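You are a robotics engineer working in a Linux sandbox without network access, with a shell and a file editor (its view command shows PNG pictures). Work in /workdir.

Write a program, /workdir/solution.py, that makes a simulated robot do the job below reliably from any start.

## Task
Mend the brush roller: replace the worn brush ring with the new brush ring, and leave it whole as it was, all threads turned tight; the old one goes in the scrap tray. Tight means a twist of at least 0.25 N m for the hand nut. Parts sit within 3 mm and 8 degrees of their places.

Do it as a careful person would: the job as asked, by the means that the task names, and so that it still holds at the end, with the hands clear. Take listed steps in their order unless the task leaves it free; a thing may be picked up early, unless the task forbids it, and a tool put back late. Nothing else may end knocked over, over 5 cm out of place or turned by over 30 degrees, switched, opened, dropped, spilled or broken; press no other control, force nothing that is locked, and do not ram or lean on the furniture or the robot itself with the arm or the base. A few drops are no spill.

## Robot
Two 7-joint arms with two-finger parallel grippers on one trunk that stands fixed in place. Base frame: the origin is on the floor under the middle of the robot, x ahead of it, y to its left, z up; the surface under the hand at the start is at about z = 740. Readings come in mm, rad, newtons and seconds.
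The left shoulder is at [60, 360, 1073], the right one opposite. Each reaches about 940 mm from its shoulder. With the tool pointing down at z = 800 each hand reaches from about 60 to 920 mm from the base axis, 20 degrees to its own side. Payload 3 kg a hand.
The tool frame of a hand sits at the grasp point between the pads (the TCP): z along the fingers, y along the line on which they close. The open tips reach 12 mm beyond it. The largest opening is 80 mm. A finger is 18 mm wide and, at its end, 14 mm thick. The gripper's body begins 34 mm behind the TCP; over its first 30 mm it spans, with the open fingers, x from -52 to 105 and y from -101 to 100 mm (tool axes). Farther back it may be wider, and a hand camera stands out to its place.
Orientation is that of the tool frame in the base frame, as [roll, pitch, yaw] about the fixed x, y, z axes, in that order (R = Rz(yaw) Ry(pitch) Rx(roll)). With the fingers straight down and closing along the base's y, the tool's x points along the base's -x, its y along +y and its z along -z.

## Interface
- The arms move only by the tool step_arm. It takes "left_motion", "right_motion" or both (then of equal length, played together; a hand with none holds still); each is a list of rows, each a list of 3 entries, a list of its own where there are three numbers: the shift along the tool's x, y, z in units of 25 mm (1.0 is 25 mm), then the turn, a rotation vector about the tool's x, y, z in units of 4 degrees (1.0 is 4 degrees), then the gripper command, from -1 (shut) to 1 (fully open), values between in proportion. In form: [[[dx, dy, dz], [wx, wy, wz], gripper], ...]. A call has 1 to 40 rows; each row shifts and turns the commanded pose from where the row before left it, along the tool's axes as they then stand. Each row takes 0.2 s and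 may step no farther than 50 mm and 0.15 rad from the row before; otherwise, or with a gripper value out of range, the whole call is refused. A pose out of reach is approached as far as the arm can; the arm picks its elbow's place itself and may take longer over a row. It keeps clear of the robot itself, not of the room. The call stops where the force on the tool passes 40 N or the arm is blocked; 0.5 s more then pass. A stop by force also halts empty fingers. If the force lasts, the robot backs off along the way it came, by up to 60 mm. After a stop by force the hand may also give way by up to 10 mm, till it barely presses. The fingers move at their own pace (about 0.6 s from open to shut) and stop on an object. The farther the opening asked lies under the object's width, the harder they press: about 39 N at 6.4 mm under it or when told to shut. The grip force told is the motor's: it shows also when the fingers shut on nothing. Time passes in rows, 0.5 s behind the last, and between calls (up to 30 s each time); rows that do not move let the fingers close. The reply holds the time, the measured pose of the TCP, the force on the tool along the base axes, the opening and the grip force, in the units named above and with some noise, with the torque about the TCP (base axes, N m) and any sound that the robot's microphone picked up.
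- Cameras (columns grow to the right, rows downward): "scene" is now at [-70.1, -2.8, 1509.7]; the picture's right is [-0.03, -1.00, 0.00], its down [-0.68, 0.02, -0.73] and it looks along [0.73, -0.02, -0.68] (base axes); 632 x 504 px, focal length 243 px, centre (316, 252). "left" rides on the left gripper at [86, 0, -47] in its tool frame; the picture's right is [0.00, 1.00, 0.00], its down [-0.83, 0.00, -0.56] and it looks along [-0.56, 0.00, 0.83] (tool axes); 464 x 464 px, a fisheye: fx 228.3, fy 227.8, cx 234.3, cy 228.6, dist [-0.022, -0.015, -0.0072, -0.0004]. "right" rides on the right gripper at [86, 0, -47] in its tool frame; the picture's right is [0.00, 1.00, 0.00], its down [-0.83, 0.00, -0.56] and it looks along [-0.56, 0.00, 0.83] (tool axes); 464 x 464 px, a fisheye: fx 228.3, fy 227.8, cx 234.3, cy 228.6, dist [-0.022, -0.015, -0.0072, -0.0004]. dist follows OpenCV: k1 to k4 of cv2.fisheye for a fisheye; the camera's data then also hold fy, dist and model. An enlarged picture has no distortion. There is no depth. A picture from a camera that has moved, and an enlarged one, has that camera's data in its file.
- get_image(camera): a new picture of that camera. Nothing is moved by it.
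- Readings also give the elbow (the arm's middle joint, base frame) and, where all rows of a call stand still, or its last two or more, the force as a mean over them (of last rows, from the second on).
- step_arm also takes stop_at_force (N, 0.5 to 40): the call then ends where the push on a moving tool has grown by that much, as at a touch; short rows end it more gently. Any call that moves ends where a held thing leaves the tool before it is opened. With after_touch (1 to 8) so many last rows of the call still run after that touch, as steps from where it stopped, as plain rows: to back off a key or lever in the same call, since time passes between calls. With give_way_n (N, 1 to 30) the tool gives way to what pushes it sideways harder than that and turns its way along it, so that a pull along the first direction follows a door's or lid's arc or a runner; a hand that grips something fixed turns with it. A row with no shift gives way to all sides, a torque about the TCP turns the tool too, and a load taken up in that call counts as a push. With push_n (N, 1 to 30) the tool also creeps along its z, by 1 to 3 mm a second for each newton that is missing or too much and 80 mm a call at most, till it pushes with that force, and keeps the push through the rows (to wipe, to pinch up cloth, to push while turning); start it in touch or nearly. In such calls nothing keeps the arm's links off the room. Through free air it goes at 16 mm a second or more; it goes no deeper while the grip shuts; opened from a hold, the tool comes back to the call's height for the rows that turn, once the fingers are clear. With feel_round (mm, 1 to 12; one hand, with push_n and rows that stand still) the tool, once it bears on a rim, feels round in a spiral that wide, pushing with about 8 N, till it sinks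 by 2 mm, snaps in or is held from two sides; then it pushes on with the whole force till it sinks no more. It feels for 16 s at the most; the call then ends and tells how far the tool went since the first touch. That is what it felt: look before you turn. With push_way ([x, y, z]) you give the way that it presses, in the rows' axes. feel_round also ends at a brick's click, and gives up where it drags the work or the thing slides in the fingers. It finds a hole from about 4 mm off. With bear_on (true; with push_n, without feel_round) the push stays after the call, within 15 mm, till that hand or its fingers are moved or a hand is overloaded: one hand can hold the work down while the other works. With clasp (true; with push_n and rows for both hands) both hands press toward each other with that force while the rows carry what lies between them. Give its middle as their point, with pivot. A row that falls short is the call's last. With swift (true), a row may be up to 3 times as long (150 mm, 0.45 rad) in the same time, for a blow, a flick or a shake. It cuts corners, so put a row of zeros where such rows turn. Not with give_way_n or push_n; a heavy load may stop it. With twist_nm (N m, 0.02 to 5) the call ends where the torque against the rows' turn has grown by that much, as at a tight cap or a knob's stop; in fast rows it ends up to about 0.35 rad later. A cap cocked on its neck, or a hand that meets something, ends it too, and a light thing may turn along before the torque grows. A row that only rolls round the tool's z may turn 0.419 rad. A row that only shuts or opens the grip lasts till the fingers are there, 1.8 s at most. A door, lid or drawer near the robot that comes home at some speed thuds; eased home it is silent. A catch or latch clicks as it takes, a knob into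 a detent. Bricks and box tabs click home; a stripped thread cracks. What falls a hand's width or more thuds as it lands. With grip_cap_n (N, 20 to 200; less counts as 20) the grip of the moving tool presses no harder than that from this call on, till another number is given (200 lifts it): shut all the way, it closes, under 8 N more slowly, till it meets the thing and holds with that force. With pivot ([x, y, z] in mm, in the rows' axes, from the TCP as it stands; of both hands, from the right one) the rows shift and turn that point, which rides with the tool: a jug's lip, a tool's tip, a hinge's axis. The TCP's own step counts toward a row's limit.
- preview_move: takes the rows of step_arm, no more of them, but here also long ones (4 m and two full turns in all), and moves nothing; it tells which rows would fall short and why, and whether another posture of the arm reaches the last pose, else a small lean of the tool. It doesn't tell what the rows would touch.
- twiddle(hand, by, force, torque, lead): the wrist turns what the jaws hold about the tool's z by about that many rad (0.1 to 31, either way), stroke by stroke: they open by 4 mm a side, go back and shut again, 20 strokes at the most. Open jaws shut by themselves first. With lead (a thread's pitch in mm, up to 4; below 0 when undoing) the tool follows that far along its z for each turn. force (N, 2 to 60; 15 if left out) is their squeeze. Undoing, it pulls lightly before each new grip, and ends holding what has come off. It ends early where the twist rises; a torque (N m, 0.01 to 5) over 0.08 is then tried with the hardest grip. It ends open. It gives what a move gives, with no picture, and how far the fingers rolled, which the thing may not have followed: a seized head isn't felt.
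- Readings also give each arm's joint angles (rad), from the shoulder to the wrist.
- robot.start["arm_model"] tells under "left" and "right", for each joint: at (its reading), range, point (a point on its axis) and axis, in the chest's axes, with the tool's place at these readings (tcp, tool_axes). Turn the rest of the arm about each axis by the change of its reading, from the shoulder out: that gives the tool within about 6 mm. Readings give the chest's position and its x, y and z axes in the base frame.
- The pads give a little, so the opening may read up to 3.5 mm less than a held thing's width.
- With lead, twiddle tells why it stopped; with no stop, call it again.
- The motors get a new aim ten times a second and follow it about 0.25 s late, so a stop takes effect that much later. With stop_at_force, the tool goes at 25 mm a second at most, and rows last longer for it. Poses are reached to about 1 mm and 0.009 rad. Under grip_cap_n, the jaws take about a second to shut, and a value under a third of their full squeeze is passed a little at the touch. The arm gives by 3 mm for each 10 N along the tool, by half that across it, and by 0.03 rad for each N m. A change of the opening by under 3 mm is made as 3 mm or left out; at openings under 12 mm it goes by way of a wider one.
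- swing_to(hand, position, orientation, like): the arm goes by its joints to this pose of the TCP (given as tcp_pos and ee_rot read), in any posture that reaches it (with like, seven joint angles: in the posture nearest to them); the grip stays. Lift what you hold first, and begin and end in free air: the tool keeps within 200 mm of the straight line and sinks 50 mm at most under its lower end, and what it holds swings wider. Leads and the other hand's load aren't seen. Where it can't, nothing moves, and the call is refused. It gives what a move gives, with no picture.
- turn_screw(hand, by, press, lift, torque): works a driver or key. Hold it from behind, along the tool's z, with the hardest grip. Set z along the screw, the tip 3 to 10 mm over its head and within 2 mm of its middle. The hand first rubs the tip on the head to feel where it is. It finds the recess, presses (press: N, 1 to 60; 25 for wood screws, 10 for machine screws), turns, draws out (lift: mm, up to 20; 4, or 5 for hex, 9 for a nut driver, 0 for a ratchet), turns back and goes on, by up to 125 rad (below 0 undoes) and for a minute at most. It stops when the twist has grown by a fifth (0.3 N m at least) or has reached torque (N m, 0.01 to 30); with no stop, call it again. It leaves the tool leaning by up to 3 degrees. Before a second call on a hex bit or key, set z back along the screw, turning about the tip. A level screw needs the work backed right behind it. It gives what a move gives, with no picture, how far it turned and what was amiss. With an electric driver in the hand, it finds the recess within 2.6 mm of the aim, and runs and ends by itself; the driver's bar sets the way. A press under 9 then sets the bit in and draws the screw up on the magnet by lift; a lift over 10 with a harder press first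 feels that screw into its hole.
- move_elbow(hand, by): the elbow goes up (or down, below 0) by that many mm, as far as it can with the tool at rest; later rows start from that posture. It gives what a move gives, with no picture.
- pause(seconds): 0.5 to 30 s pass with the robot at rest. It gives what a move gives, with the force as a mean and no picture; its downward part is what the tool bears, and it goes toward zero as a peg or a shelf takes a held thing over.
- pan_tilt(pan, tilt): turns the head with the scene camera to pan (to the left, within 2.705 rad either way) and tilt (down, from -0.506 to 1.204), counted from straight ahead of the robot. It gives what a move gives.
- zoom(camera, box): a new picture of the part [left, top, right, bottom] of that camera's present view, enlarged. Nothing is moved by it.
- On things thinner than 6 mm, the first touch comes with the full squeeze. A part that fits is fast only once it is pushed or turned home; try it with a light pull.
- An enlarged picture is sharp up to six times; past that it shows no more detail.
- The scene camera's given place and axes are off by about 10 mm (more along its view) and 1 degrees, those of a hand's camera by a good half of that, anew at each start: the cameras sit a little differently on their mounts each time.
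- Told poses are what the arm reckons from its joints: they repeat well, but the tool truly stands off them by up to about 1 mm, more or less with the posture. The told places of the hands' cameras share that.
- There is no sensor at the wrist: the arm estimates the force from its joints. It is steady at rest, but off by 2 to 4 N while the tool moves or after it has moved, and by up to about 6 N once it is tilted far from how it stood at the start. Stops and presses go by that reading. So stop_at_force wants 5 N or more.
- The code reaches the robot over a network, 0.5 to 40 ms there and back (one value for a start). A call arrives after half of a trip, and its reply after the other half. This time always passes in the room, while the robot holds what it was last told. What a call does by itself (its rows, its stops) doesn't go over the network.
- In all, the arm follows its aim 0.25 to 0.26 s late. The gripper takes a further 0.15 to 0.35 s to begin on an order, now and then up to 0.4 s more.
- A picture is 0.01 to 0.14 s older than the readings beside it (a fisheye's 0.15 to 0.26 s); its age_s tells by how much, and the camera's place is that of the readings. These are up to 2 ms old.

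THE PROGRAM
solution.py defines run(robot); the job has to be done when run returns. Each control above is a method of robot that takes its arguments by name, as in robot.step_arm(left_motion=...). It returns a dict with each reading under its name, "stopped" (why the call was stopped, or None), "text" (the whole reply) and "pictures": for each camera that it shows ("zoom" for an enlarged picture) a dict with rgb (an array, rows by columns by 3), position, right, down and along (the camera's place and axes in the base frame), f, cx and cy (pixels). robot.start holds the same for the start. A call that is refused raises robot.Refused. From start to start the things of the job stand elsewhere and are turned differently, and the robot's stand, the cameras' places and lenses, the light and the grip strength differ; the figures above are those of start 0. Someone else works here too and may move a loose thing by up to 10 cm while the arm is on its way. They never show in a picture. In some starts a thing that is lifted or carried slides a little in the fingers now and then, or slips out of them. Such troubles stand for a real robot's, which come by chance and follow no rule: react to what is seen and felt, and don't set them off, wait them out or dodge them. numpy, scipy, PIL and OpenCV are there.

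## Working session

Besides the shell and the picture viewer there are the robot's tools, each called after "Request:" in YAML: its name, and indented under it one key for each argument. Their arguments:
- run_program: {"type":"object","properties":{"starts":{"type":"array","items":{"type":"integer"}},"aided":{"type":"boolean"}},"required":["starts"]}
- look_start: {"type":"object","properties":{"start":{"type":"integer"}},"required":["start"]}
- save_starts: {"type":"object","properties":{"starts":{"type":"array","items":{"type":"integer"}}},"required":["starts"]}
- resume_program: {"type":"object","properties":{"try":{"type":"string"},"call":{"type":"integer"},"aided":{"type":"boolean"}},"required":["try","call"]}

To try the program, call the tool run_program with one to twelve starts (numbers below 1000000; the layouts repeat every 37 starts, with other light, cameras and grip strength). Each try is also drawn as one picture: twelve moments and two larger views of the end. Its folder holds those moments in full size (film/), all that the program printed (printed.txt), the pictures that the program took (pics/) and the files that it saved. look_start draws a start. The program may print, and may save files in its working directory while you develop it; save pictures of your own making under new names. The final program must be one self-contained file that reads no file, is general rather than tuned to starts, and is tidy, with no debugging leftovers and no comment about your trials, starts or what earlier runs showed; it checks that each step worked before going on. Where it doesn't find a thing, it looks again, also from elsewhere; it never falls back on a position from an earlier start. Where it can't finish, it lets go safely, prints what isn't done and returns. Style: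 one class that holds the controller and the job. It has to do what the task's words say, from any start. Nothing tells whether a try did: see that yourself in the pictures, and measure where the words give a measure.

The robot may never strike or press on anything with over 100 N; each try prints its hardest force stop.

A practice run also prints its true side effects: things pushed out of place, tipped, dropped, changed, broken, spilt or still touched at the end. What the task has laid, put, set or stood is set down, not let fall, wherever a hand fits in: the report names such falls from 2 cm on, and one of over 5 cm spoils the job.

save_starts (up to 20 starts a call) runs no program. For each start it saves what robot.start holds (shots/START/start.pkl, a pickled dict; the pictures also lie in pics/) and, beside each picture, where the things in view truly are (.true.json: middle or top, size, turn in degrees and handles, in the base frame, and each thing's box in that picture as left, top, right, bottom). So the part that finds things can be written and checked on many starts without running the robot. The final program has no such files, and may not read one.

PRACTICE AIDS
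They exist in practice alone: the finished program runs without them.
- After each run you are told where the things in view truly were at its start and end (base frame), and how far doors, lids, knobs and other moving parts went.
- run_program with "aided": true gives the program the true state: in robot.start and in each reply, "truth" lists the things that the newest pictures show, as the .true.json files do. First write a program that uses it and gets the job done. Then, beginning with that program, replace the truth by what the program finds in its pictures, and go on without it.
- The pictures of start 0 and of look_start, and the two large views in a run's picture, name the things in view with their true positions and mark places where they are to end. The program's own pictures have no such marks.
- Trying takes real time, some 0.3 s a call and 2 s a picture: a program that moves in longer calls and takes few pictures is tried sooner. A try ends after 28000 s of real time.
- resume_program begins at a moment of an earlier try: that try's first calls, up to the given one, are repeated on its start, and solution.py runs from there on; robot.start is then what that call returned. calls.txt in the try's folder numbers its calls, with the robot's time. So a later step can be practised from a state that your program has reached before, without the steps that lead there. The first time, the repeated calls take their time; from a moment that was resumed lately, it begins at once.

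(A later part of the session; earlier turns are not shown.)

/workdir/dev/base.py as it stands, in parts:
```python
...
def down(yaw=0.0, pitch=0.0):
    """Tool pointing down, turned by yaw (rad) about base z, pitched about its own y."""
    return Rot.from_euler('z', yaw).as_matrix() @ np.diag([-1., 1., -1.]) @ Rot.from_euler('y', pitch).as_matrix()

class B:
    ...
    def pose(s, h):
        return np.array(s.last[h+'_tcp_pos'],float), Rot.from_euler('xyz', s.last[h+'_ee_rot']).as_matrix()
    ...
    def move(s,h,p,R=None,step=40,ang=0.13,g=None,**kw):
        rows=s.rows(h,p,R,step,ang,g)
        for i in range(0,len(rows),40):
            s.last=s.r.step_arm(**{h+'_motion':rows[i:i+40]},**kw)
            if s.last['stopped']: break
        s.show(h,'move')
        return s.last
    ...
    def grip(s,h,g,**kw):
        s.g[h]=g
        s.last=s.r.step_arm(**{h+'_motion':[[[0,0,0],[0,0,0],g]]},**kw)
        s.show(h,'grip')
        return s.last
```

Request:
run_program:
  starts: [0]
  aided: true

```text
start 0: the program ran to its end; ended at 16 s after 18 calls; force stops 0; side effects: none; picture: runs/004_start0/film.png
truly, at the start (base frame, mm): brush ring middle [647.0, 40.0, 790.0], turned -90.0 degrees; brush ring middle [732.0, 191.0, 756.0], turned 142.0 degrees; brush ring middle [647.0, 40.0, 878.0], turned -90.0 degrees; end disc middle [647.0, 40.0, 902.0], turned -90.0 degrees; sprocket middle [647.0, 40.0, 920.0], turned -90.0 degrees; hand nut middle [647.0, 40.0, 941.0], turned -90.0 degrees; worn brush ring middle [647.0, 40.0, 834.0], turned -90.0 degrees; scrap tray top [665.0, -179.0, 744.0], turned -111.0 degrees; soft finger middle [666.0, 508.0, 797.0], turned -90.0 degrees; scrap tray middle [665.0, -179.0, 757.0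], turned -111.0 degrees
truly, at the end (base frame, mm): brush ring middle [647.0, 40.0, 790.0], turned -90.0 degrees; spacer middle [647.0, 40.0, 812.0], turned -90.0 degrees; brush ring middle [732.0, 191.0, 756.0], turned 142.0 degrees; brush ring middle [647.0, 40.0, 878.0], turned -90.0 degrees; end disc middle [647.0, 40.0, 902.0], turned -90.0 degrees; sprocket middle [647.0, 40.0, 920.0], turned -90.0 degrees; hand nut middle [647.0, 40.0, 941.0], turned -90.0 degrees; worn brush ring middle [647.0, 40.0, 834.0], turned -90.0 degrees; scrap tray top [665.0, -179.0, 744.0], turned -111.0 degrees; leaflet middle [979.0, 86.0, 873.0], turned -89.0 degrees; soft finger middle [666.0, 508.0, 797.0], turned -90.0 degrees; soft finger middle [666.0, 566.0, 797.0], turned -90.0 degrees; air elbow middle [571.0, 532.0, 764.0], turned -90.0 degrees; scrap tray middle [665.0, -179.0, 757.0], turned -111.0 degrees; way bar (green end pushed in: it drives in; red: o middle [761.0, 610.0, 848.0], slid to 5.0 (shut -5.0, open 5.0); finger holder middle [667.0, 595.0, 751.0], turned -90.0 degrees
truly, parts that move: way bar (green end pushed in: it drives in; red: o slides from -5 (shut) to 5 (open) mm: 5 at the start, 5 to 5 on the way, 5 at the end; electric cross screwdriver shaft turns from 0 (shut) to 360 (open) degrees: -0 at the start, -0 to -0 on the way, -0 at the end
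5.93 times; it has an f, cx and cy of its own
{'position': array([ -70.1,   -2.8, 1509.7]), 'right': array([-0.0302, -0.9995,  0.    ]), 'down': array([-0.6812,  0.0206, -0.7318]), 'along': array([ 0.7315, -0.0221, -0.6815]), 'f': 1440.7, 'cx': 455.3, 'cy': 545.5, 'age_s': 0.044, 'rgb': (504, 632, 3)}
move right t 1.6 [500.3, -349.9, 1149.6] [3.138, 0.0, -3.14] F [0.2, 1.0, -0.1] M [-0.25, 0.11, -0.2] gap 80.0 0.0 stop None
move left t 4.3 [680.2, 40.3, 1081.1] [-3.136, 0.499, -3.138] F [1.0, 0.8, -1.7] M [-0.18, -0.01, 0.17] gap 80.0 0.0 stop None
clock: 4.3
left_tcp_pos: [680.2, 40.3, 1081.1]
left_ee_rot: [-3.136, 0.499, -3.138]
left_ft_force: [1.0, 0.8, -1.7]
left_moment: [-0.18, -0.01, 0.17]
left_finger_gap: 80.0
left_finger_force: 0.0
left_joint angles: [0.321, 0.262, 0.197, 1.845, -0.476, 0.644, 0.831]
left_elbow: [206.9, 294.0, 1357.0]
right_tcp_pos: [499.6, -349.6, 1149.9]
right_ee_rot: [3.141, 0.0, 3.141]
right_ft_force: [0.9, -0.5, -0.4]
right_moment: [-0.07, 0.13, -0.2]
right_finger_gap: 80.0
right_finger_force: 0.0
right_joint angles: [0.152, -0.377, -0.112, 2.26, -0.044, 1.258, 0.061]
right_elbow: [21.9, -374.9, 1397.2]
left joints allow a turn about the tool's z of: [4.712, -1.222]
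chest position: [0.1, -0.0, 1073.0]
chest axes: [[1.0, 0.0, 0.0], [0.0, 1.0, 0.0], [0.0, 0.0, 1.0]]
head pan, tilt: [-0.03, 0.75] dict_keys([])
taken
move left t 6.7 [520.0, 39.7, 1077.9] [3.141, 0.003, 3.14] F [0.4, 0.4, -1.4] M [0.08, 0.13, 0.2] gap 80.0 0.0 stop None
move left t 8.2 [519.6, 39.9, 901.2] [3.135, 0.502, 3.141] F [0.2, -0.3, 0.2] M [-0.17, 0.03, -0.07] gap 80.0 0.1 stop None
{'position': array([422.1,  40.1, 901.8]), 'right': array([-0.0038,  1.    ,  0.0056]), 'down': array([ 0.4547, -0.0033,  0.8906]), 'along': array([ 0.8906,  0.0059, -0.4547]), 'f': 374.8, 'cx': 230.0, 'cy': 266.2, 'age_s': 0.234, 'rgb': (464, 464, 3)}
move left t 9.6 [520.4, 40.9, 1029.8] [-3.136, 0.002, 3.137] F [1.3, 0.6, -1.0] M [-0.22, 0.09, -0.1] gap 80.0 0.0 stop None
move left t 10.9 [647.2, 40.5, 1029.1] [3.14, -0.007, -3.137] F [-0.4, -0.5, 0.0] M [-0.03, -0.07, -0.07] gap 80.0 0.1 stop None
move left t 13.2 [732.4, 189.8, 1031.1] [3.14, 0.003, -3.14] F [0.4, 0.0, -2.3] M [-0.03, 0.2, 0.08] gap 80.0 0.1 stop None
move left t 15.5 [731.9, 192.6, 849.5] [3.14, 0.003, -3.14] F [2.1, 0.9, -0.5] M [-0.15, 0.19, 0.07] gap 80.0 0.1 stop None
```

```bash
cd /workdir; ls runs/004_start0 runs/004_start0/pics; cat runs/004_start0/calls.txt | cut -c1-200
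```

```text
runs/004_start0:
calls.txt
film
film.png
pics
printed.txt
solution.py

runs/004_start0/pics:
000_left.json
000_left.png
000_right.json
000_right.png
000_scene.json
000_scene.png
001_zoom.json
001_zoom.png
002_zoom.json
002_zoom.png
005_left.json
005_left.png
006_zoom.json
006_zoom.png
010_left.json
010_left.png
011_zoom.json
011_zoom.png
014_left.json
014_left.png
015_zoom.json
015_zoom.png
019_left.json
019_left.png
020_zoom.json
020_zoom.png
1 0.0 s zoom
2 0.1 s zoom
3 1.6 s step_arm
4 4.3 s step_arm
5 4.3 s get_image
6 4.4 s zoom
7 6.7 s step_arm
8 8.2 s step_arm
9 8.2 s get_image
10 8.2 s zoom
11 9.6 s step_arm
12 10.9 s step_arm
13 10.9 s get_image
14 11.0 s zoom
15 13.2 s step_arm
16 15.5 s step_arm
17 15.6 s get_image
18 15.6 s zoom
```

```bash
cd /workdir; cat > dev/cat.py <<'E'
import sys,cv2,numpy as np
# cat.py out ncols size files...
out=sys.argv[1];nc=int(sys.argv[2]);sz=int(sys.argv[3])
ims=[]
for f in sys.argv[4:]:
    im=cv2.imread(f); k=sz/max(im.shape[:2]); im=cv2.resize(im,None,fx=k,fy=k,interpolation=cv2.INTER_CUBIC if k>1 else cv2.INTER_AREA)
    c=np.zeros((sz,sz,3),np.uint8); c[:im.shape[0],:im.shape[1]]=im[:sz,:sz]
    cv2.putText(c,'/'.join(f.split('/')[-3::2]),(4,14),0,0.45,(0,255,255),1); ims.append(c)
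while len(ims)%nc: ims.append(ims[0]*0)
cv2.imwrite(out,np.vstack([np.hstack(ims[i:i+nc]) for i in range(0,len(ims),nc)]))
E
cd runs/004_start0/pics; python3 /workdir/dev/cat.py /workdir/v.png 3 600 001_zoom.png 002_zoom.png 006_zoom.png 011_zoom.png 015_zoom.png 020_zoom.png
```

```text
(no output)
```

View /workdir/v.png

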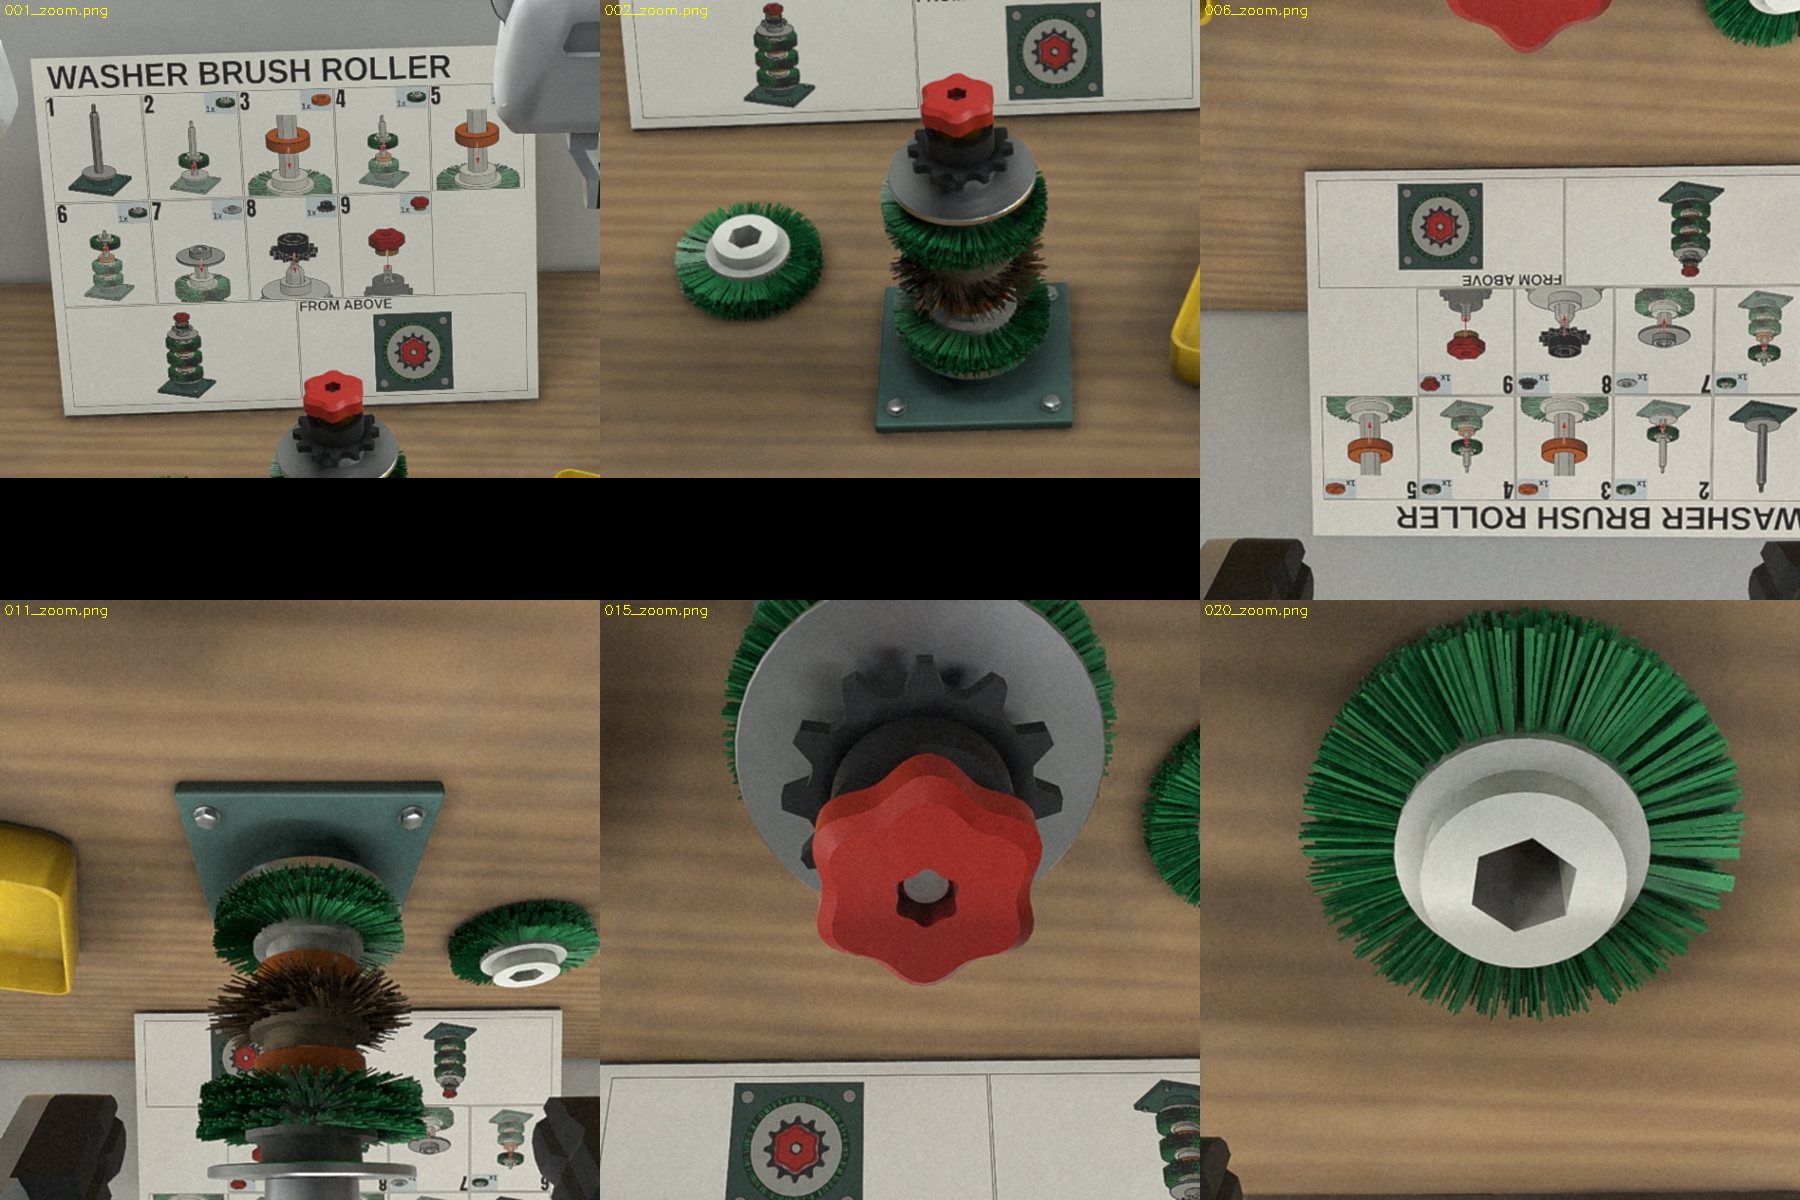

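```bash
cd /workdir; cat dev/base.py > solution.py; cat >> solution.py <<'E'
def frame(z,x):
    z=np.array(z,float); z/=np.linalg.norm(z); x=np.array(x,float); x-=z*(x@z); x/=np.linalg.norm(x)
    return np.column_stack([x,np.cross(z,x),z])
def run(robot):
    b=B(robot)
    b.move('left',[480,100,1100],down())
    # right camera looks along +y at the left hand
    R=Rot.from_euler('z',np.pi/2).as_matrix()@down(0,-0.97)
    print(R)
    b.move('right',[480,-200,1170],R)
    r=robot.get_image(camera='right')
    r=robot.zoom(camera='right',box=[140,100,330,290])
    b.move('left',[480,100,1100],down(-np.pi/2))
    r=robot.zoom(camera='right',box=[140,100,330,290])
    b.grip('left',-0.1)
    r=robot.zoom(camera='right',box=[190,170,280,260])
    b.move('left',[480,100,1100],down(0))
    r=robot.zoom(camera='right',box=[190,170,280,260])
    b.move('left',[480,100,1100],down(-np.pi/4),g=1)
    r=robot.zoom(camera='right',box=[170,150,300,280])
    print(robot.preview_move(left_motion=[[[0,0,0],[0,0,10],1]]))
E
```

```text
(no output)
```

Request:
run_program:
  starts: [0]
  aided: true

```text
start 0: the program ran to its end; ended at 15 s after 13 calls; force stops 0; side effects: none; picture: runs/005_start0/film.png
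truly, at the start (base frame, mm): brush ring middle [647.0, 40.0, 790.0], turned -90.0 degrees; brush ring middle [732.0, 191.0, 756.0], turned 142.0 degrees; brush ring middle [647.0, 40.0, 878.0], turned -90.0 degrees; end disc middle [647.0, 40.0, 902.0], turned -90.0 degrees; sprocket middle [647.0, 40.0, 920.0], turned -90.0 degrees; hand nut middle [647.0, 40.0, 941.0], turned -90.0 degrees; worn brush ring middle [647.0, 40.0, 834.0], turned -90.0 degrees; scrap tray top [665.0, -179.0, 744.0], turned -111.0 degrees; soft finger middle [666.0, 508.0, 797.0], turned -90.0 degrees; scrap tray middle [665.0, -179.0, 757.0], turned -111.0 degrees
truly, at the end (base frame, mm): brush ring middle [647.0, 40.0, 790.0], turned -90.0 degrees; spacer middle [647.0, 40.0, 812.0], turned -90.0 degrees; brush ring middle [732.0, 191.0, 756.0], turned 142.0 degrees; brush ring middle [647.0, 40.0, 878.0], turned -90.0 degrees; end disc middle [647.0, 40.0, 902.0], turned -90.0 degrees; sprocket middle [647.0, 40.0, 920.0], turned -90.0 degrees; hand nut middle [647.0, 40.0, 941.0], turned -90.0 degrees; worn brush ring middle [647.0, 40.0, 834.0], turned -90.0 degrees; scrap tray top [665.0, -179.0, 744.0], turned -111.0 degrees
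move left t 1.8 [479.7, 99.8, 1100.3] [3.14, 0.0, -3.14] F [1.0, 2.3, 0.3] M [-0.27, 0.18, -0.04] gap 80.0 0.0 stop None
[[-1.25521711e-16 -1.00000000e+00  1.83161422e-16]
 [-5.65299531e-01  2.22044605e-16  8.24885713e-01]
 [-8.24885713e-01  0.00000000e+00 -5.65299531e-01]]
move right t 5.1 [479.1, -200.1, 1170.7] [-3.131, 0.974, -1.562] F [0.8, 1.3, 2.6] M [-0.63, 0.24, -0.23] gap 80.0 0.1 stop None
move left t 8.3 [479.3, 99.9, 1100.3] [3.141, 0.0, 1.564] F [0.3, -0.2, 0.0] M [-0.02, 0.09, -0.18] gap 80.0 0.0 stop None
grip left t 9.9 [479.4, 100.0, 1100.3] [-3.141, 0.0, 1.565] F [0.2, -0.1, -0.1] M [-0.01, 0.07, -0.18] gap 35.8 0.1 stop None
move left t 13.2 [479.4, 100.1, 1100.2] [-3.141, 0.002, -3.136] F [0.4, 0.4, -0.5] M [-0.12, 0.05, 0.0] gap 35.8 0.1 stop None
move left t 15.2 [480.1, 99.6, 1100.2] [-3.14, 0.0, 2.353] F [1.6, 0.2, -0.8] M [-0.05, 0.08, 0.04] gap 80.0 0.0 stop None
{'stopped': None, 'text': 'every row is in reach', 'every row is in reach': '', 'truth': [{'name': 'brush ring', 'centre': [647.0, 40.0, 790.0], 'size': [94.0, 94.0, 32.0], 'yaw': -90.0, 'tilt': 0, 'foot_top_z': [774.0, 806.0]}, {'name': 'spacer', 'centre': [647.0, 40.0, 812.0], 'size': [50.0, 50.0, 12.0], 'yaw': -90.0, 'tilt': 0, 'foot_top_z': [806.0, 818.0]}, {'name': 'brush ring', 'centre': [732.0, 191.0, 756.0], 'size': [94.0, 94.0, 32.0], 'yaw': 142.0, 'tilt': 0, 'foot_top_z': [740.0, 772.0]}, {'name': 'brush ring', 'centre': [647.0, 40.0, 878.0], 'size': [94.0, 94.0, 32.0], 'yaw': -90.0, 'tilt': 0, 'foot_top_z': [862.0, 894.0]}, {'name': 'end disc', 'centre': [647.0, 40.0, 902.0], 'size': [84.0, 84.0, 16.0], 'yaw': -90.0, 'tilt': 0, 'foot_top_z': [894.0, 910.0]}, {'name': 'sprocket', 'centre': [647.0, 40.0, 920.0], 'size': [56.0, 56.0, 20.0], 'yaw': -90.0, 'tilt': 0, 'foot_top_z':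 [910.0, 930.0]}, {'name': 'hand nut', 'centre': [647.0, 40.0, 941.0], 'size': [41.0, 41.0, 23.0], 'yaw': -90.0, 'tilt': 0, 'foot_top_z': [930.0, 953.0]}, {'name': 'worn brush ring', 'centre': [647.0, 40.0, 834.0], 'size': [94.0, 94.0, 32.0], 'yaw': -90.0, 'tilt': 0, 'foot_top_z': [818.0, 850.0]}, {'name': 'scrap tray', 'top': [665.0, -179.0, 744.0], 'size': [154.0, 144.0], 'yaw': -111.0}], 'pictures': {}}
```

```bash
cd /workdir/runs/005_start0/pics; ls; python3 /workdir/dev/cat.py /workdir/v.png 3 600 0*[1-9]_right.png *zoom.png; cat *zoom.json
```

```text
000_left.json
000_left.png
000_right.json
000_right.png
000_scene.json
000_scene.png
004_right.json
004_right.png
005_zoom.json
005_zoom.png
007_zoom.json
007_zoom.png
009_zoom.json
009_zoom.png
012_zoom.json
012_zoom.png
014_zoom.json
014_zoom.png
{"position": [479.0, -288.9, 1125.8], "right": [-1.0, 0.0006, -0.0053], "down": [-0.0053, 0.0006, 1.0], "along": [0.0006, 1.0, -0.0006], "f": 452.3, "cx": 229.8, "cy": 322.3, "age_s": 0.214}{"position": [478.6, -289.0, 1125.9], "right": [-1.0, 0.003, -0.0032], "down": [-0.0032, 0.0019, 1.0], "along": [0.003, 1.0, -0.0019], "f": 452.3, "cx": 229.8, "cy": 322.3, "age_s": 0.209}{"position": [478.6, -289.0, 1125.9], "right": [-1.0, 0.003, -0.0032], "down": [-0.0032, 0.0019, 1.0], "along": [0.003, 1.0, -0.0019], "f": 1131.1, "cx": 228.0, "cy": 303.4, "age_s": 0.231}{"position": [478.6, -289.0, 1125.9], "right": [-1.0, 0.0031, -0.0032], "down": [-0.0032, 0.0019, 1.0], "along": [0.0031, 1.0, -0.0019], "f": 1131.1, "cx": 228.0, "cy": 303.4, "age_s": 0.215}{"position": [478.5, -289.0, 1126.0], "right": [-1.0, 0.003, -0.0033], "down": [-0.0033, 0.0019, 1.0], "along": [0.003, 1.0, -0.0019], "f": 755.2, "cx": 229.1, "cy": 282.8, "age_s": 0.213}
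```

View /workdir/v.png

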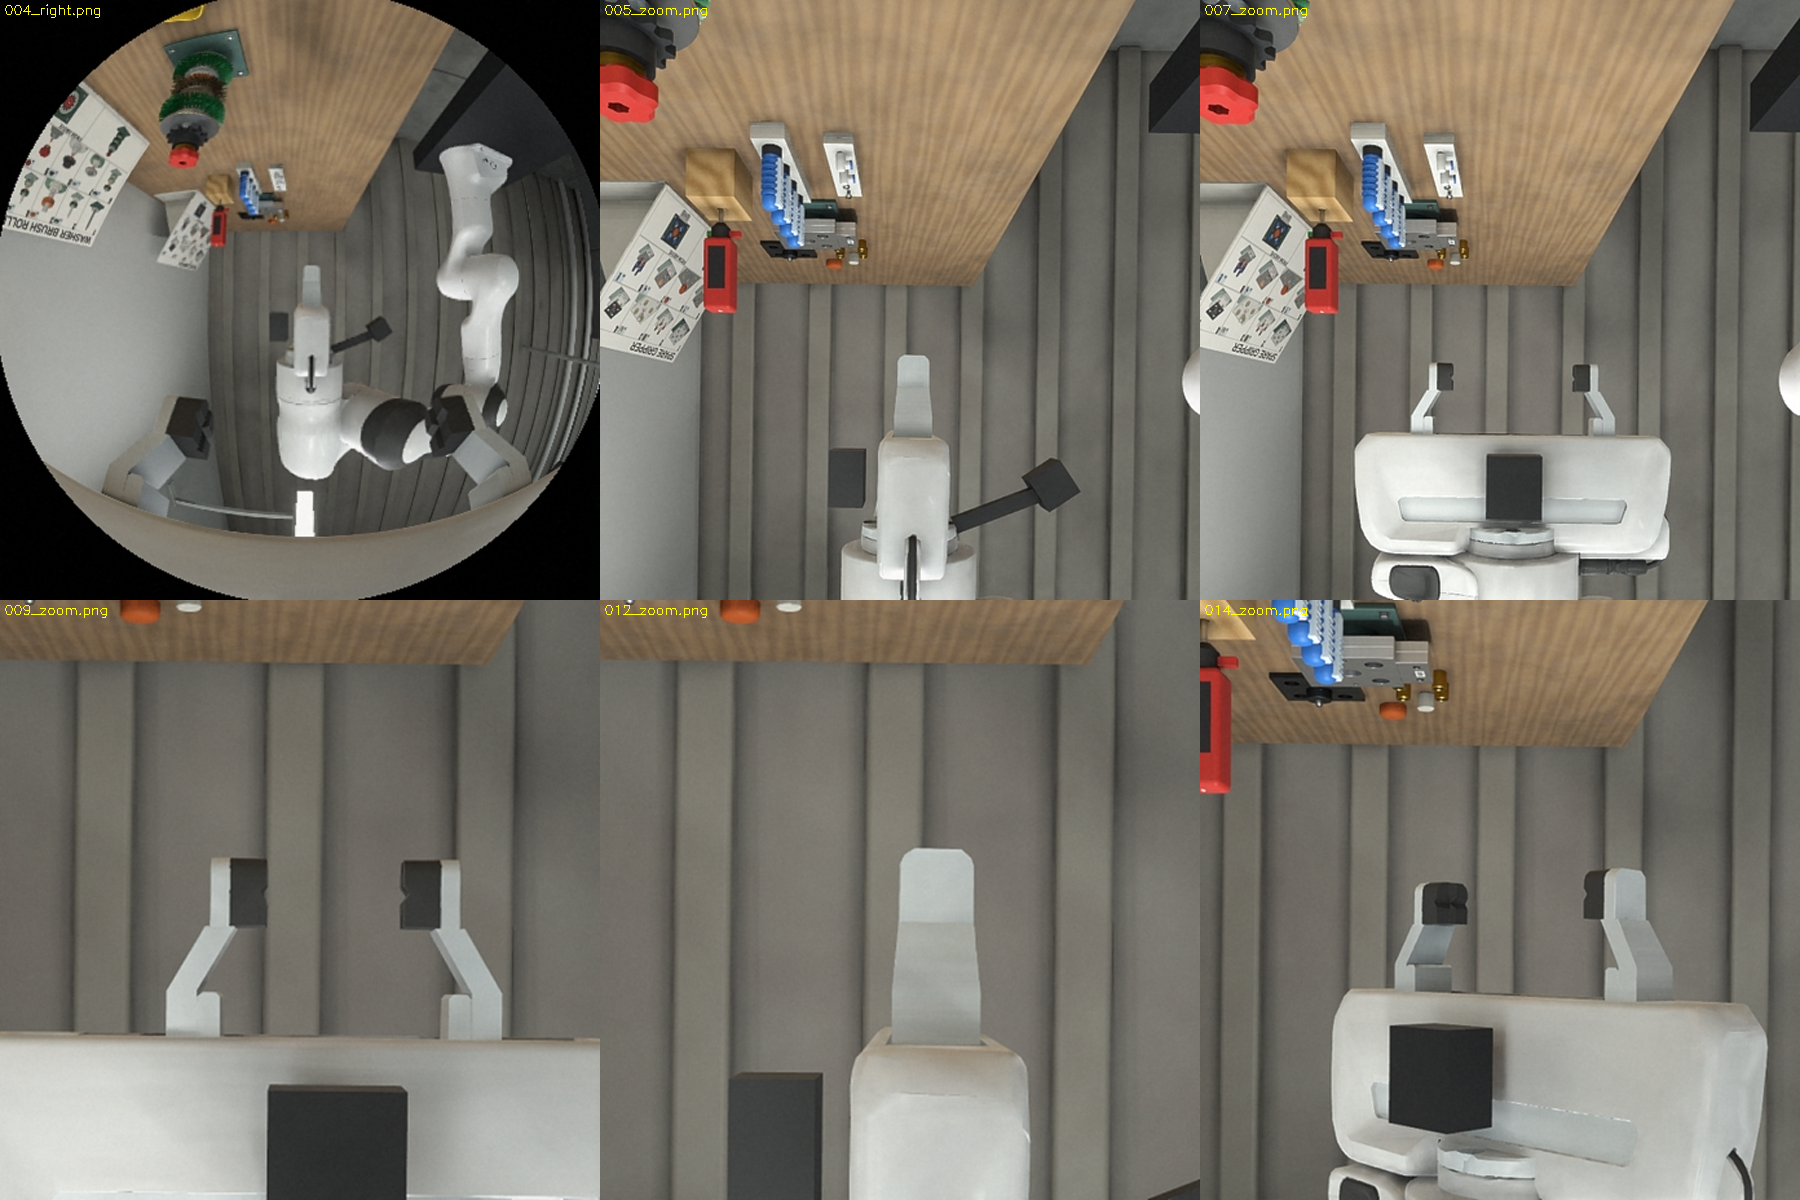

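```bash
cd /workdir; cat >> dev/base.py <<'E'
def tr(r,names=None):
    for t in r.get('truth',[]):
        if 'centre' in t and (names is None or any(n in t['name'] for n in names)): print('   T',t['name'],t['centre'],t['size'],t.get('yaw'),t.get('tilt'))
def fine(b,h,p,R,n=2):
    for i in range(n):
        b.move(h,p,R)
E
cat dev/base.py > solution.py; cat >> solution.py <<'E'
def run(robot):
    b=B(robot)
    b.move('right',[450,-400,1150],down())
    b.move('left',[647,40,1030],down())
    b.move('left',[647,40,990],down(),g=0.4)
    fine(b,'left',[647,40,950],down())
    r=robot.zoom(camera='left',box=[134,230,334,430])
    for i in range(3):
        b.last=r=robot.twiddle(hand='left',by=-31,force=30,lead=-1.5)
        print(r['text']); 
        r=robot.zoom(camera='left',box=[134,230,334,430]); tr(r,['nut','spro'])
        if b.last['left_finger_force']>5: break
E
```

```text
(no output)
```

Request:
run_program:
  starts: [0]
  aided: true

```text
start 0: the program ran to its end; ended at 208 s after 12 calls; force stops 0; side effects: hand nut is still touched; picture: runs/006_start0/film.png
truly, at the start (base frame, mm): brush ring middle [647.0, 40.0, 790.0], turned -90.0 degrees; brush ring middle [732.0, 191.0, 756.0], turned 142.0 degrees; brush ring middle [647.0, 40.0, 878.0], turned -90.0 degrees; end disc middle [647.0, 40.0, 902.0], turned -90.0 degrees; sprocket middle [647.0, 40.0, 920.0], turned -90.0 degrees; hand nut middle [647.0, 40.0, 941.0], turned -90.0 degrees; worn brush ring middle [647.0, 40.0, 834.0], turned -90.0 degrees; scrap tray top [665.0, -179.0, 744.0], turned -111.0 degrees; soft finger middle [666.0, 508.0, 797.0], turned -90.0 degrees; scrap tray middle [665.0, -179.0, 757.0], turned -111.0 degrees
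truly, at the end (base frame, mm): brush ring middle [647.0, 40.0, 790.0], turned -90.0 degrees; spacer middle [647.0, 40.0, 812.0], turned -90.0 degrees; brush ring middle [732.0, 191.0, 756.0], turned 142.0 degrees; brush ring middle [647.0, 40.0, 878.0], turned -90.0 degrees; end disc middle [647.0, 40.0, 902.0], turned -90.0 degrees; sprocket middle [647.0, 40.0, 920.0], turned -90.0 degrees; hand nut middle [647.0, 40.0, 956.0], turned -20.0 degrees; worn brush ring middle [647.0, 40.0, 834.0], turned -90.0 degrees; scrap tray top [665.0, -179.0, 744.0], turned -111.0 degrees; scrap tray middle [665.0, -179.0, 757.0], turned -111.0 degrees; leaflet middle [979.0, 86.0, 873.0], turned -89.0 degrees
.3, 1149.8]
right_ee_rot: [-3.141, 0.0, -3.141]
right_ft_force: [1.1, -0.2, 0.4]
right_mean force: [1.07, -0.2, 0.4]
right_moment: [-0.21, 0.3, 0.03]
right_finger_gap: 80.0
right_finger_force: 0.0
right_joint angles: [0.11, -0.532, -0.176, 2.384, -0.093, 1.285, -0.016]
right_elbow: [-28.1, -383.8, 1386.0]
chest position: [0.1, -0.0, 1073.0]
chest axes: [[1.0, 0.0, 0.0], [0.0, 1.0, 0.0], [0.0, 0.0, 1.0]]
head pan, tilt: [-0.03, 0.75]
fingers rolled: -13.806
strokes: 6
   T sprocket [647.0, 40.0, 920.0] [56.0, 56.0, 20.0] -90.0 0
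   T hand nut [647.0, 40.0, 945.0] [41.0, 41.0, 23.0] -20.0 0
clock: 144.5
left_tcp_pos: [647.3, 40.6, 956.4]
left_ee_rot: [3.133, -0.005, -1.717]
left_ft_force: [1.4, 1.3, -0.4]
left_mean force: [1.34, 1.3, -0.45]
left_moment: [-0.28, 0.12, 0.06]
left_finger_gap: 61.5
left_finger_force: 0.0
left_joint angles: [0.586, 0.483, -0.103, 1.696, 0.068, 0.972, 1.88]
left_elbow: [248.1, 246.1, 1315.1]
right_tcp_pos: [450.9, -399.3, 1149.8]
right_ee_rot: [-3.141, 0.0, -3.141]
right_ft_force: [0.4, 0.0, -1.1]
right_mean force: [0.57, -0.26, -1.13]
right_moment: [-0.11, 0.05, -0.1]
right_finger_gap: 80.0
right_finger_force: 0.1
right_joint angles: [0.11, -0.532, -0.176, 2.384, -0.093, 1.285, -0.016]
right_elbow: [-28.1, -383.8, 1386.0]
chest position: [0.1, -0.0, 1073.0]
chest axes: [[1.0, 0.0, 0.0], [0.0, 1.0, 0.0], [0.0, 0.0, 1.0]]
head pan, tilt: [-0.03, 0.75]
fingers rolled: -12.741
strokes: 5
   T sprocket [647.0, 40.0, 920.0] [56.0, 56.0, 20.0] -90.0 0
   T hand nut [647.0, 40.0, 948.0] [41.0, 41.0, 23.0] -10.0 0
clock: 207.6
left_tcp_pos: [647.0, 40.8, 965.7]
left_ee_rot: [3.135, -0.003, -1.894]
left_ft_force: [1.0, 1.7, -1.7]
left_moment: [-0.37, 0.14, 0.0]
left_finger_gap: 40.5
left_finger_force: 26.2
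left_joint angles: [0.565, 0.469, -0.08, 1.689, 0.049, 0.99, 1.716]
left_elbow: [245.8, 250.0, 1317.1]
right_tcp_pos: [451.0, -399.3, 1149.8]
right_ee_rot: [-3.141, 0.0, -3.141]
right_ft_force: [0.9, -0.2, -0.9]
right_moment: [-0.26, 0.18, -0.03]
right_finger_gap: 80.0
right_finger_force: 0.1
right_joint angles: [0.11, -0.532, -0.175, 2.384, -0.093, 1.285, -0.016]
right_elbow: [-28.1, -383.8, 1386.0]
chest position: [0.1, -0.0, 1073.0]
chest axes: [[1.0, 0.0, 0.0], [0.0, 1.0, 0.0], [0.0, 0.0, 1.0]]
head pan, tilt: [-0.03, 0.75]
fingers rolled: -12.392
strokes: 5
stopped: it has come off its thread and is still held
   T sprocket [647.0, 40.0, 920.0] [56.0, 56.0, 20.0] -90.0 0
   T hand nut [647.0, 40.0, 956.0] [41.0, 41.0, 23.0] -20.0 1
```

```bash
cd /workdir/runs/006_start0; grep -v "^right\|^chest\|^head\|elbow\|joint a" printed.txt | head -30; cat calls.txt; cd pics; python3 /workdir/dev/cat.py /workdir/v.png 4 450 *zoom.png
```

```text
move right t 2.7 [451.0, -399.6, 1150.6] [-3.141, 0.0, -3.141] F [2.0, 0.1, 0.0] M [-0.19, 0.29, -0.03] gap 80.0 0.1 stop None
move left t 4.8 [646.5, 39.3, 1030.5] [3.138, -0.002, -3.14] F [1.0, 1.6, -0.5] M [-0.18, 0.15, -0.05] gap 80.0 0.1 stop None
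move left t 5.8 [647.4, 40.0, 990.1] [-3.135, 0.005, -3.14] F [0.5, 0.4, 0.4] M [-0.14, 0.21, -0.05] gap 56.0 0.0 stop None
move left t 6.7 [646.7, 40.6, 950.5] [3.14, -0.002, 3.133] F [0.7, -1.1, -0.8] M [0.05, 0.18, 0.08] gap 56.0 0.1 stop None
move left t 7.4 [646.9, 39.5, 949.6] [3.14, -0.001, -3.14] F [0.0, -0.3, -1.2] M [-0.13, -0.02, 0.16] gap 56.0 0.1 stop None
clock: 80.8
left_tcp_pos: [647.0, 40.5, 953.1]
left_ee_rot: [-3.136, -0.005, -1.904]
left_ft_force: [1.6, 1.1, -1.8]
left_mean force: [1.65, 1.08, -1.89]
left_moment: [-0.26, 0.13, 0.08]
left_finger_gap: 61.5
left_finger_force: 0.0
fingers rolled: -13.806
strokes: 6
   T sprocket [647.0, 40.0, 920.0] [56.0, 56.0, 20.0] -90.0 0
   T hand nut [647.0, 40.0, 945.0] [41.0, 41.0, 23.0] -20.0 0
clock: 144.5
left_tcp_pos: [647.3, 40.6, 956.4]
left_ee_rot: [3.133, -0.005, -1.717]
left_ft_force: [1.4, 1.3, -0.4]
left_mean force: [1.34, 1.3, -0.45]
left_moment: [-0.28, 0.12, 0.06]
left_finger_gap: 61.5
left_finger_force: 0.0
fingers rolled: -12.741
strokes: 5
   T sprocket [647.0, 40.0, 920.0] [56.0, 56.0, 20.0] -90.0 0
   T hand nut [647.0, 40.0, 948.0] [41.0, 41.0, 23.0] -10.0 0
clock: 207.6
1 2.7 s step_arm
2 4.8 s step_arm
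3 5.8 s step_arm
4 6.7 s step_arm
5 7.4 s step_arm
6 7.4 s zoom
7 80.8 s twiddle
8 80.8 s zoom
9 144.5 s twiddle
10 144.6 s zoom
11 207.6 s twiddle
12 207.6 s zoom
```

View /workdir/v.png

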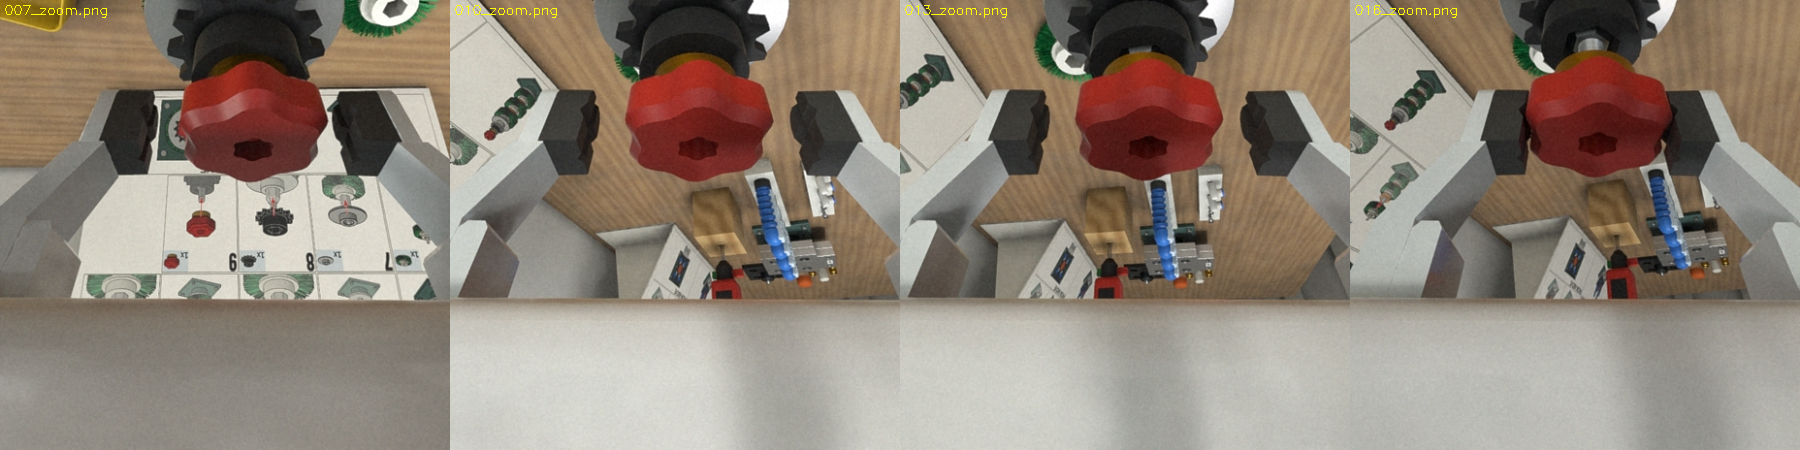

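```bash
cd /workdir; cat dev/base.py > solution.py; cat >> solution.py <<'E'
def run(robot):
    b=B(robot); b.g['left']=-1
    p,R=b.pose('left')
    b.move('left',[647,40.5,1000],R)
    b.move('left',[520,200,1000],down())
    b.move('left',[520,200,775],down())
    b.move('left',[520,200,750],down(),step=5,stop_at_force=6)
    b.grip('left',0.6)
    b.move('left',[520,200,1050],down())
    R=Rot.from_euler('z',np.pi/2).as_matrix()@down(0,-0.97)
    b.move('right',[647,-150,1000],R)
    b.move('right',[647,-100,950],R)
    r=robot.zoom(camera='right',box=[174,150,294,270]); tr(r)
    b.move('left',[647,40,1050],down())
    b.move('left',[647,40,1000],down())
    r=robot.zoom(camera='left',box=[164,190,304,330])
    fine(b,'left',[647,40,932],down())
    b.grip('left',-1)
    r=robot.zoom(camera='right',box=[174,150,294,270])
    r=robot.zoom(camera='left',box=[134,230,334,430])
    b.move('left',[647,40,990],down(),step=8)
    r=robot.zoom(camera='right',box=[174,150,294,270]); tr(r,['spro','end'])
    r=robot.zoom(camera='left',box=[134,230,334,430])
    b.move('left',[520,100,990],down())
    b.move('left',[520,100,775],down())
    b.move('left',[520,100,750],down(),step=5,stop_at_force=6)
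    b.grip('left',0.6)
    b.move('left',[520,100,830],down())
    r=robot.zoom(camera='left',box=[164,170,304,310]); tr(r,['spro','end'])
    b.move('left',[520,100,1000],down())
    b.move('left',[647,40,1000],down())
    r=robot.zoom(camera='left',box=[164,180,304,320])
    r=robot.zoom(camera='right',box=[204,180,264,240])
E
```

```text
(no output)
```

Request:
resume_program:
  try: "runs/006_start0"
  call: 11
  aided: true

```text
start 0: the program ran to its end; ended at 242 s after 30 calls; force stops 0; side effects: none; picture: runs/007_start0/film.png
truly, at the start (base frame, mm): brush ring middle [647.0, 40.0, 790.0], turned -90.0 degrees; brush ring middle [732.0, 191.0, 756.0], turned 142.0 degrees; brush ring middle [647.0, 40.0, 878.0], turned -90.0 degrees; end disc middle [647.0, 40.0, 902.0], turned -90.0 degrees; sprocket middle [647.0, 40.0, 920.0], turned -90.0 degrees; hand nut middle [647.0, 40.0, 941.0], turned -90.0 degrees; worn brush ring middle [647.0, 40.0, 834.0], turned -90.0 degrees; scrap tray top [665.0, -179.0, 744.0], turned -111.0 degrees; soft finger middle [666.0, 508.0, 797.0], turned -90.0 degrees; scrap tray middle [665.0, -179.0, 757.0], turned -111.0 degrees
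truly, at the end (base frame, mm): brush ring middle [647.0, 40.0, 790.0], turned -90.0 degrees; spacer middle [647.0, 40.0, 812.0], turned -90.0 degrees; brush ring middle [732.0, 191.0, 756.0], turned 142.0 degrees; spacer middle [647.0, 40.0, 856.0], turned -90.0 degrees; brush ring middle [647.0, 40.0, 878.0], turned -90.0 degrees; end disc middle [647.0, 40.0, 902.0], turned -90.0 degrees; sprocket middle [521.0, 100.0, 750.0], turned -90.0 degrees; hand nut middle [521.0, 199.0, 751.0], turned -91.0 degrees; worn brush ring middle [647.0, 40.0, 834.0], turned -90.0 degrees; scrap tray top [665.0, -179.0, 744.0], turned -111.0 degrees; scrap tray middle [665.0, -179.0, 757.0], turned -111.0 degrees; leaflet middle [979.0, 86.0, 873.0], turned -89.0 degrees
sprocket [647.0, 40.0, 920.0] [56.0, 56.0, 20.0] -90.0 0
   T hand nut [521.0, 199.0, 751.0] [41.0, 41.0, 23.0] -91.0 0
   T worn brush ring [647.0, 40.0, 834.0] [94.0, 94.0, 32.0] -90.0 0
   T scrap tray [665.0, -179.0, 757.0] [160.0, 150.0, 35.0] -111.0 0
   T leaflet [979.0, 86.0, 873.0] [420.0, 193.0, 265.0] -89.0 0
   T soft finger [666.0, 508.0, 797.0] [27.0, 28.0, 98.0] -90.0 0
   T air elbow [571.0, 532.0, 764.0] [14.0, 23.0, 33.0] -90.0 4
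move left t 225.5 [646.3, 40.8, 1050.1] [-3.138, -0.002, 3.138] F [1.9, 1.2, -0.5] M [-0.12, -0.03, 0.16] gap 64.2 0.1 stop None
move left t 227.1 [647.0, 39.4, 999.3] [3.137, 0.0, 3.138] F [0.5, 0.6, -1.3] M [-0.28, 0.41, 0.1] gap 64.2 0.0 stop None
move left t 228.1 [647.1, 39.3, 932.4] [3.138, 0.002, -3.138] F [2.5, -1.0, 0.4] M [-0.08, 0.28, 0.03] gap 64.2 0.1 stop None
move left t 228.8 [647.1, 40.4, 931.7] [-3.137, 0.002, -3.138] F [1.7, -1.0, -1.7] M [-0.06, 0.05, 0.15] gap 64.2 0.1 stop None
grip left t 230.5 [647.1, 40.4, 931.8] [-3.136, 0.002, 3.14] F [1.4, -0.6, -1.3] M [-0.14, 0.06, 0.25] gap 37.0 38.7 stop None
move left t 232.7 [647.2, 39.8, 990.4] [3.138, -0.007, 3.14] F [1.3, 0.1, -3.0] M [-0.27, 0.21, 0.11] gap 37.0 39.3 stop None
   T end disc [647.0, 40.0, 902.0] [84.0, 84.0, 16.0] -90.0 0
   T sprocket [647.0, 39.0, 979.0] [56.0, 56.0, 20.0] -90.0 1
move left t 234.1 [520.2, 100.3, 988.5] [-3.137, 0.0, 3.142] F [2.3, 0.7, -1.6] M [-0.21, 0.25, 0.03] gap 37.0 38.6 stop None
move left t 235.8 [520.2, 99.1, 774.8] [-3.138, 0.004, 3.142] F [0.0, 0.8, -0.1] M [-0.16, 0.07, 0.06] gap 37.0 38.8 stop None
move left t 237.2 [521.0, 100.3, 761.5] [3.14, 0.003, 3.141] F [2.6, 0.0, 0.7] M [-0.08, 0.34, -0.05] gap 37.0 38.9 stop stopped in row 5 (left hand): the force on the tool changed by as much as was asked; the commanded pose now lies on the row's line, as far along as the tool got
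grip left t 238.4 [521.0, 100.3, 761.5] [3.14, 0.003, 3.141] F [2.4, -0.1, 0.5] M [-0.07, 0.35, -0.04] gap 64.0 0.1 stop None
move left t 239.3 [519.8, 99.3, 830.7] [-3.141, -0.002, 3.142] F [1.2, -0.3, -1.8] M [0.06, 0.13, -0.07] gap 64.0 0.0 stop None
   T end disc [647.0, 40.0, 902.0] [84.0, 84.0, 16.0] -90.0 0
   T sprocket [521.0, 100.0, 750.0] [56.0, 56.0, 20.0] -90.0 0
move left t 240.9 [520.0, 99.8, 999.9] [-3.141, -0.002, 3.142] F [0.0, 1.0, 0.1] M [-0.11, 0.03, -0.11] gap 64.0 0.0 stop None
move left t 242.3 [647.5, 40.1, 999.3] [3.138, 0.0, 3.141] F [0.3, 1.9, -0.9] M [-0.38, -0.04, -0.07] gap 64.0 0.1 stop None
```

```bash
cd /workdir/runs/007_start0; grep -v "  T " printed.txt | head -8; cd pics; ls *zoom.png;  python3 /workdir/dev/cat.py /workdir/v.png 3 560 $(ls *zoom.png | tail -9)
```

```text
move left t 208.8 [647.4, 39.8, 999.5] [3.135, -0.004, -1.894] F [0.9, 0.2, 0.0] M [-0.06, -0.05, 0.11] gap 40.2 38.2 stop None
move left t 211.4 [518.8, 199.8, 999.6] [3.14, -0.002, 3.141] F [2.0, 1.1, -1.6] M [-0.06, 0.31, -0.05] gap 40.2 38.6 stop None
move left t 213.1 [520.3, 199.8, 776.1] [3.14, 0.0, -3.138] F [0.7, 1.1, -0.9] M [-0.15, -0.02, -0.08] gap 40.2 38.0 stop None
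move left t 214.7 [520.6, 200.1, 761.2] [-3.134, -0.002, -3.138] F [0.8, 1.2, -0.6] M [-0.23, 0.08, 0.06] gap 40.2 37.9 stop stopped in row 5 (left hand): the force on the tool changed by as much as was asked; the commanded pose now lies on the row's line, as far along as the tool got
grip left t 215.8 [520.6, 200.1, 761.2] [-3.136, -0.002, -3.138] F [0.9, 1.0, -0.8] M [-0.21, 0.07, 0.06] gap 64.2 0.0 stop None
move left t 217.9 [519.6, 199.4, 1050.0] [3.14, 0.005, -3.14] F [2.2, 0.0, -0.7] M [-0.11, 0.14, 0.1] gap 64.2 0.0 stop None
move right t 222.0 [646.7, -151.1, 999.6] [3.141, 0.971, -1.574] F [-0.3, 1.2, 2.5] M [-0.75, 0.18, -0.07] gap 80.0 0.0 stop None
move right t 222.9 [646.7, -100.3, 950.8] [3.14, 0.97, -1.571] F [0.4, 0.2, 2.6] M [-0.63, 0.22, -0.16] gap 80.0 0.0 stop None
026_zoom.png
029_zoom.png
033_zoom.png
034_zoom.png
036_zoom.png
037_zoom.png
044_zoom.png
047_zoom.png
048_zoom.png
```

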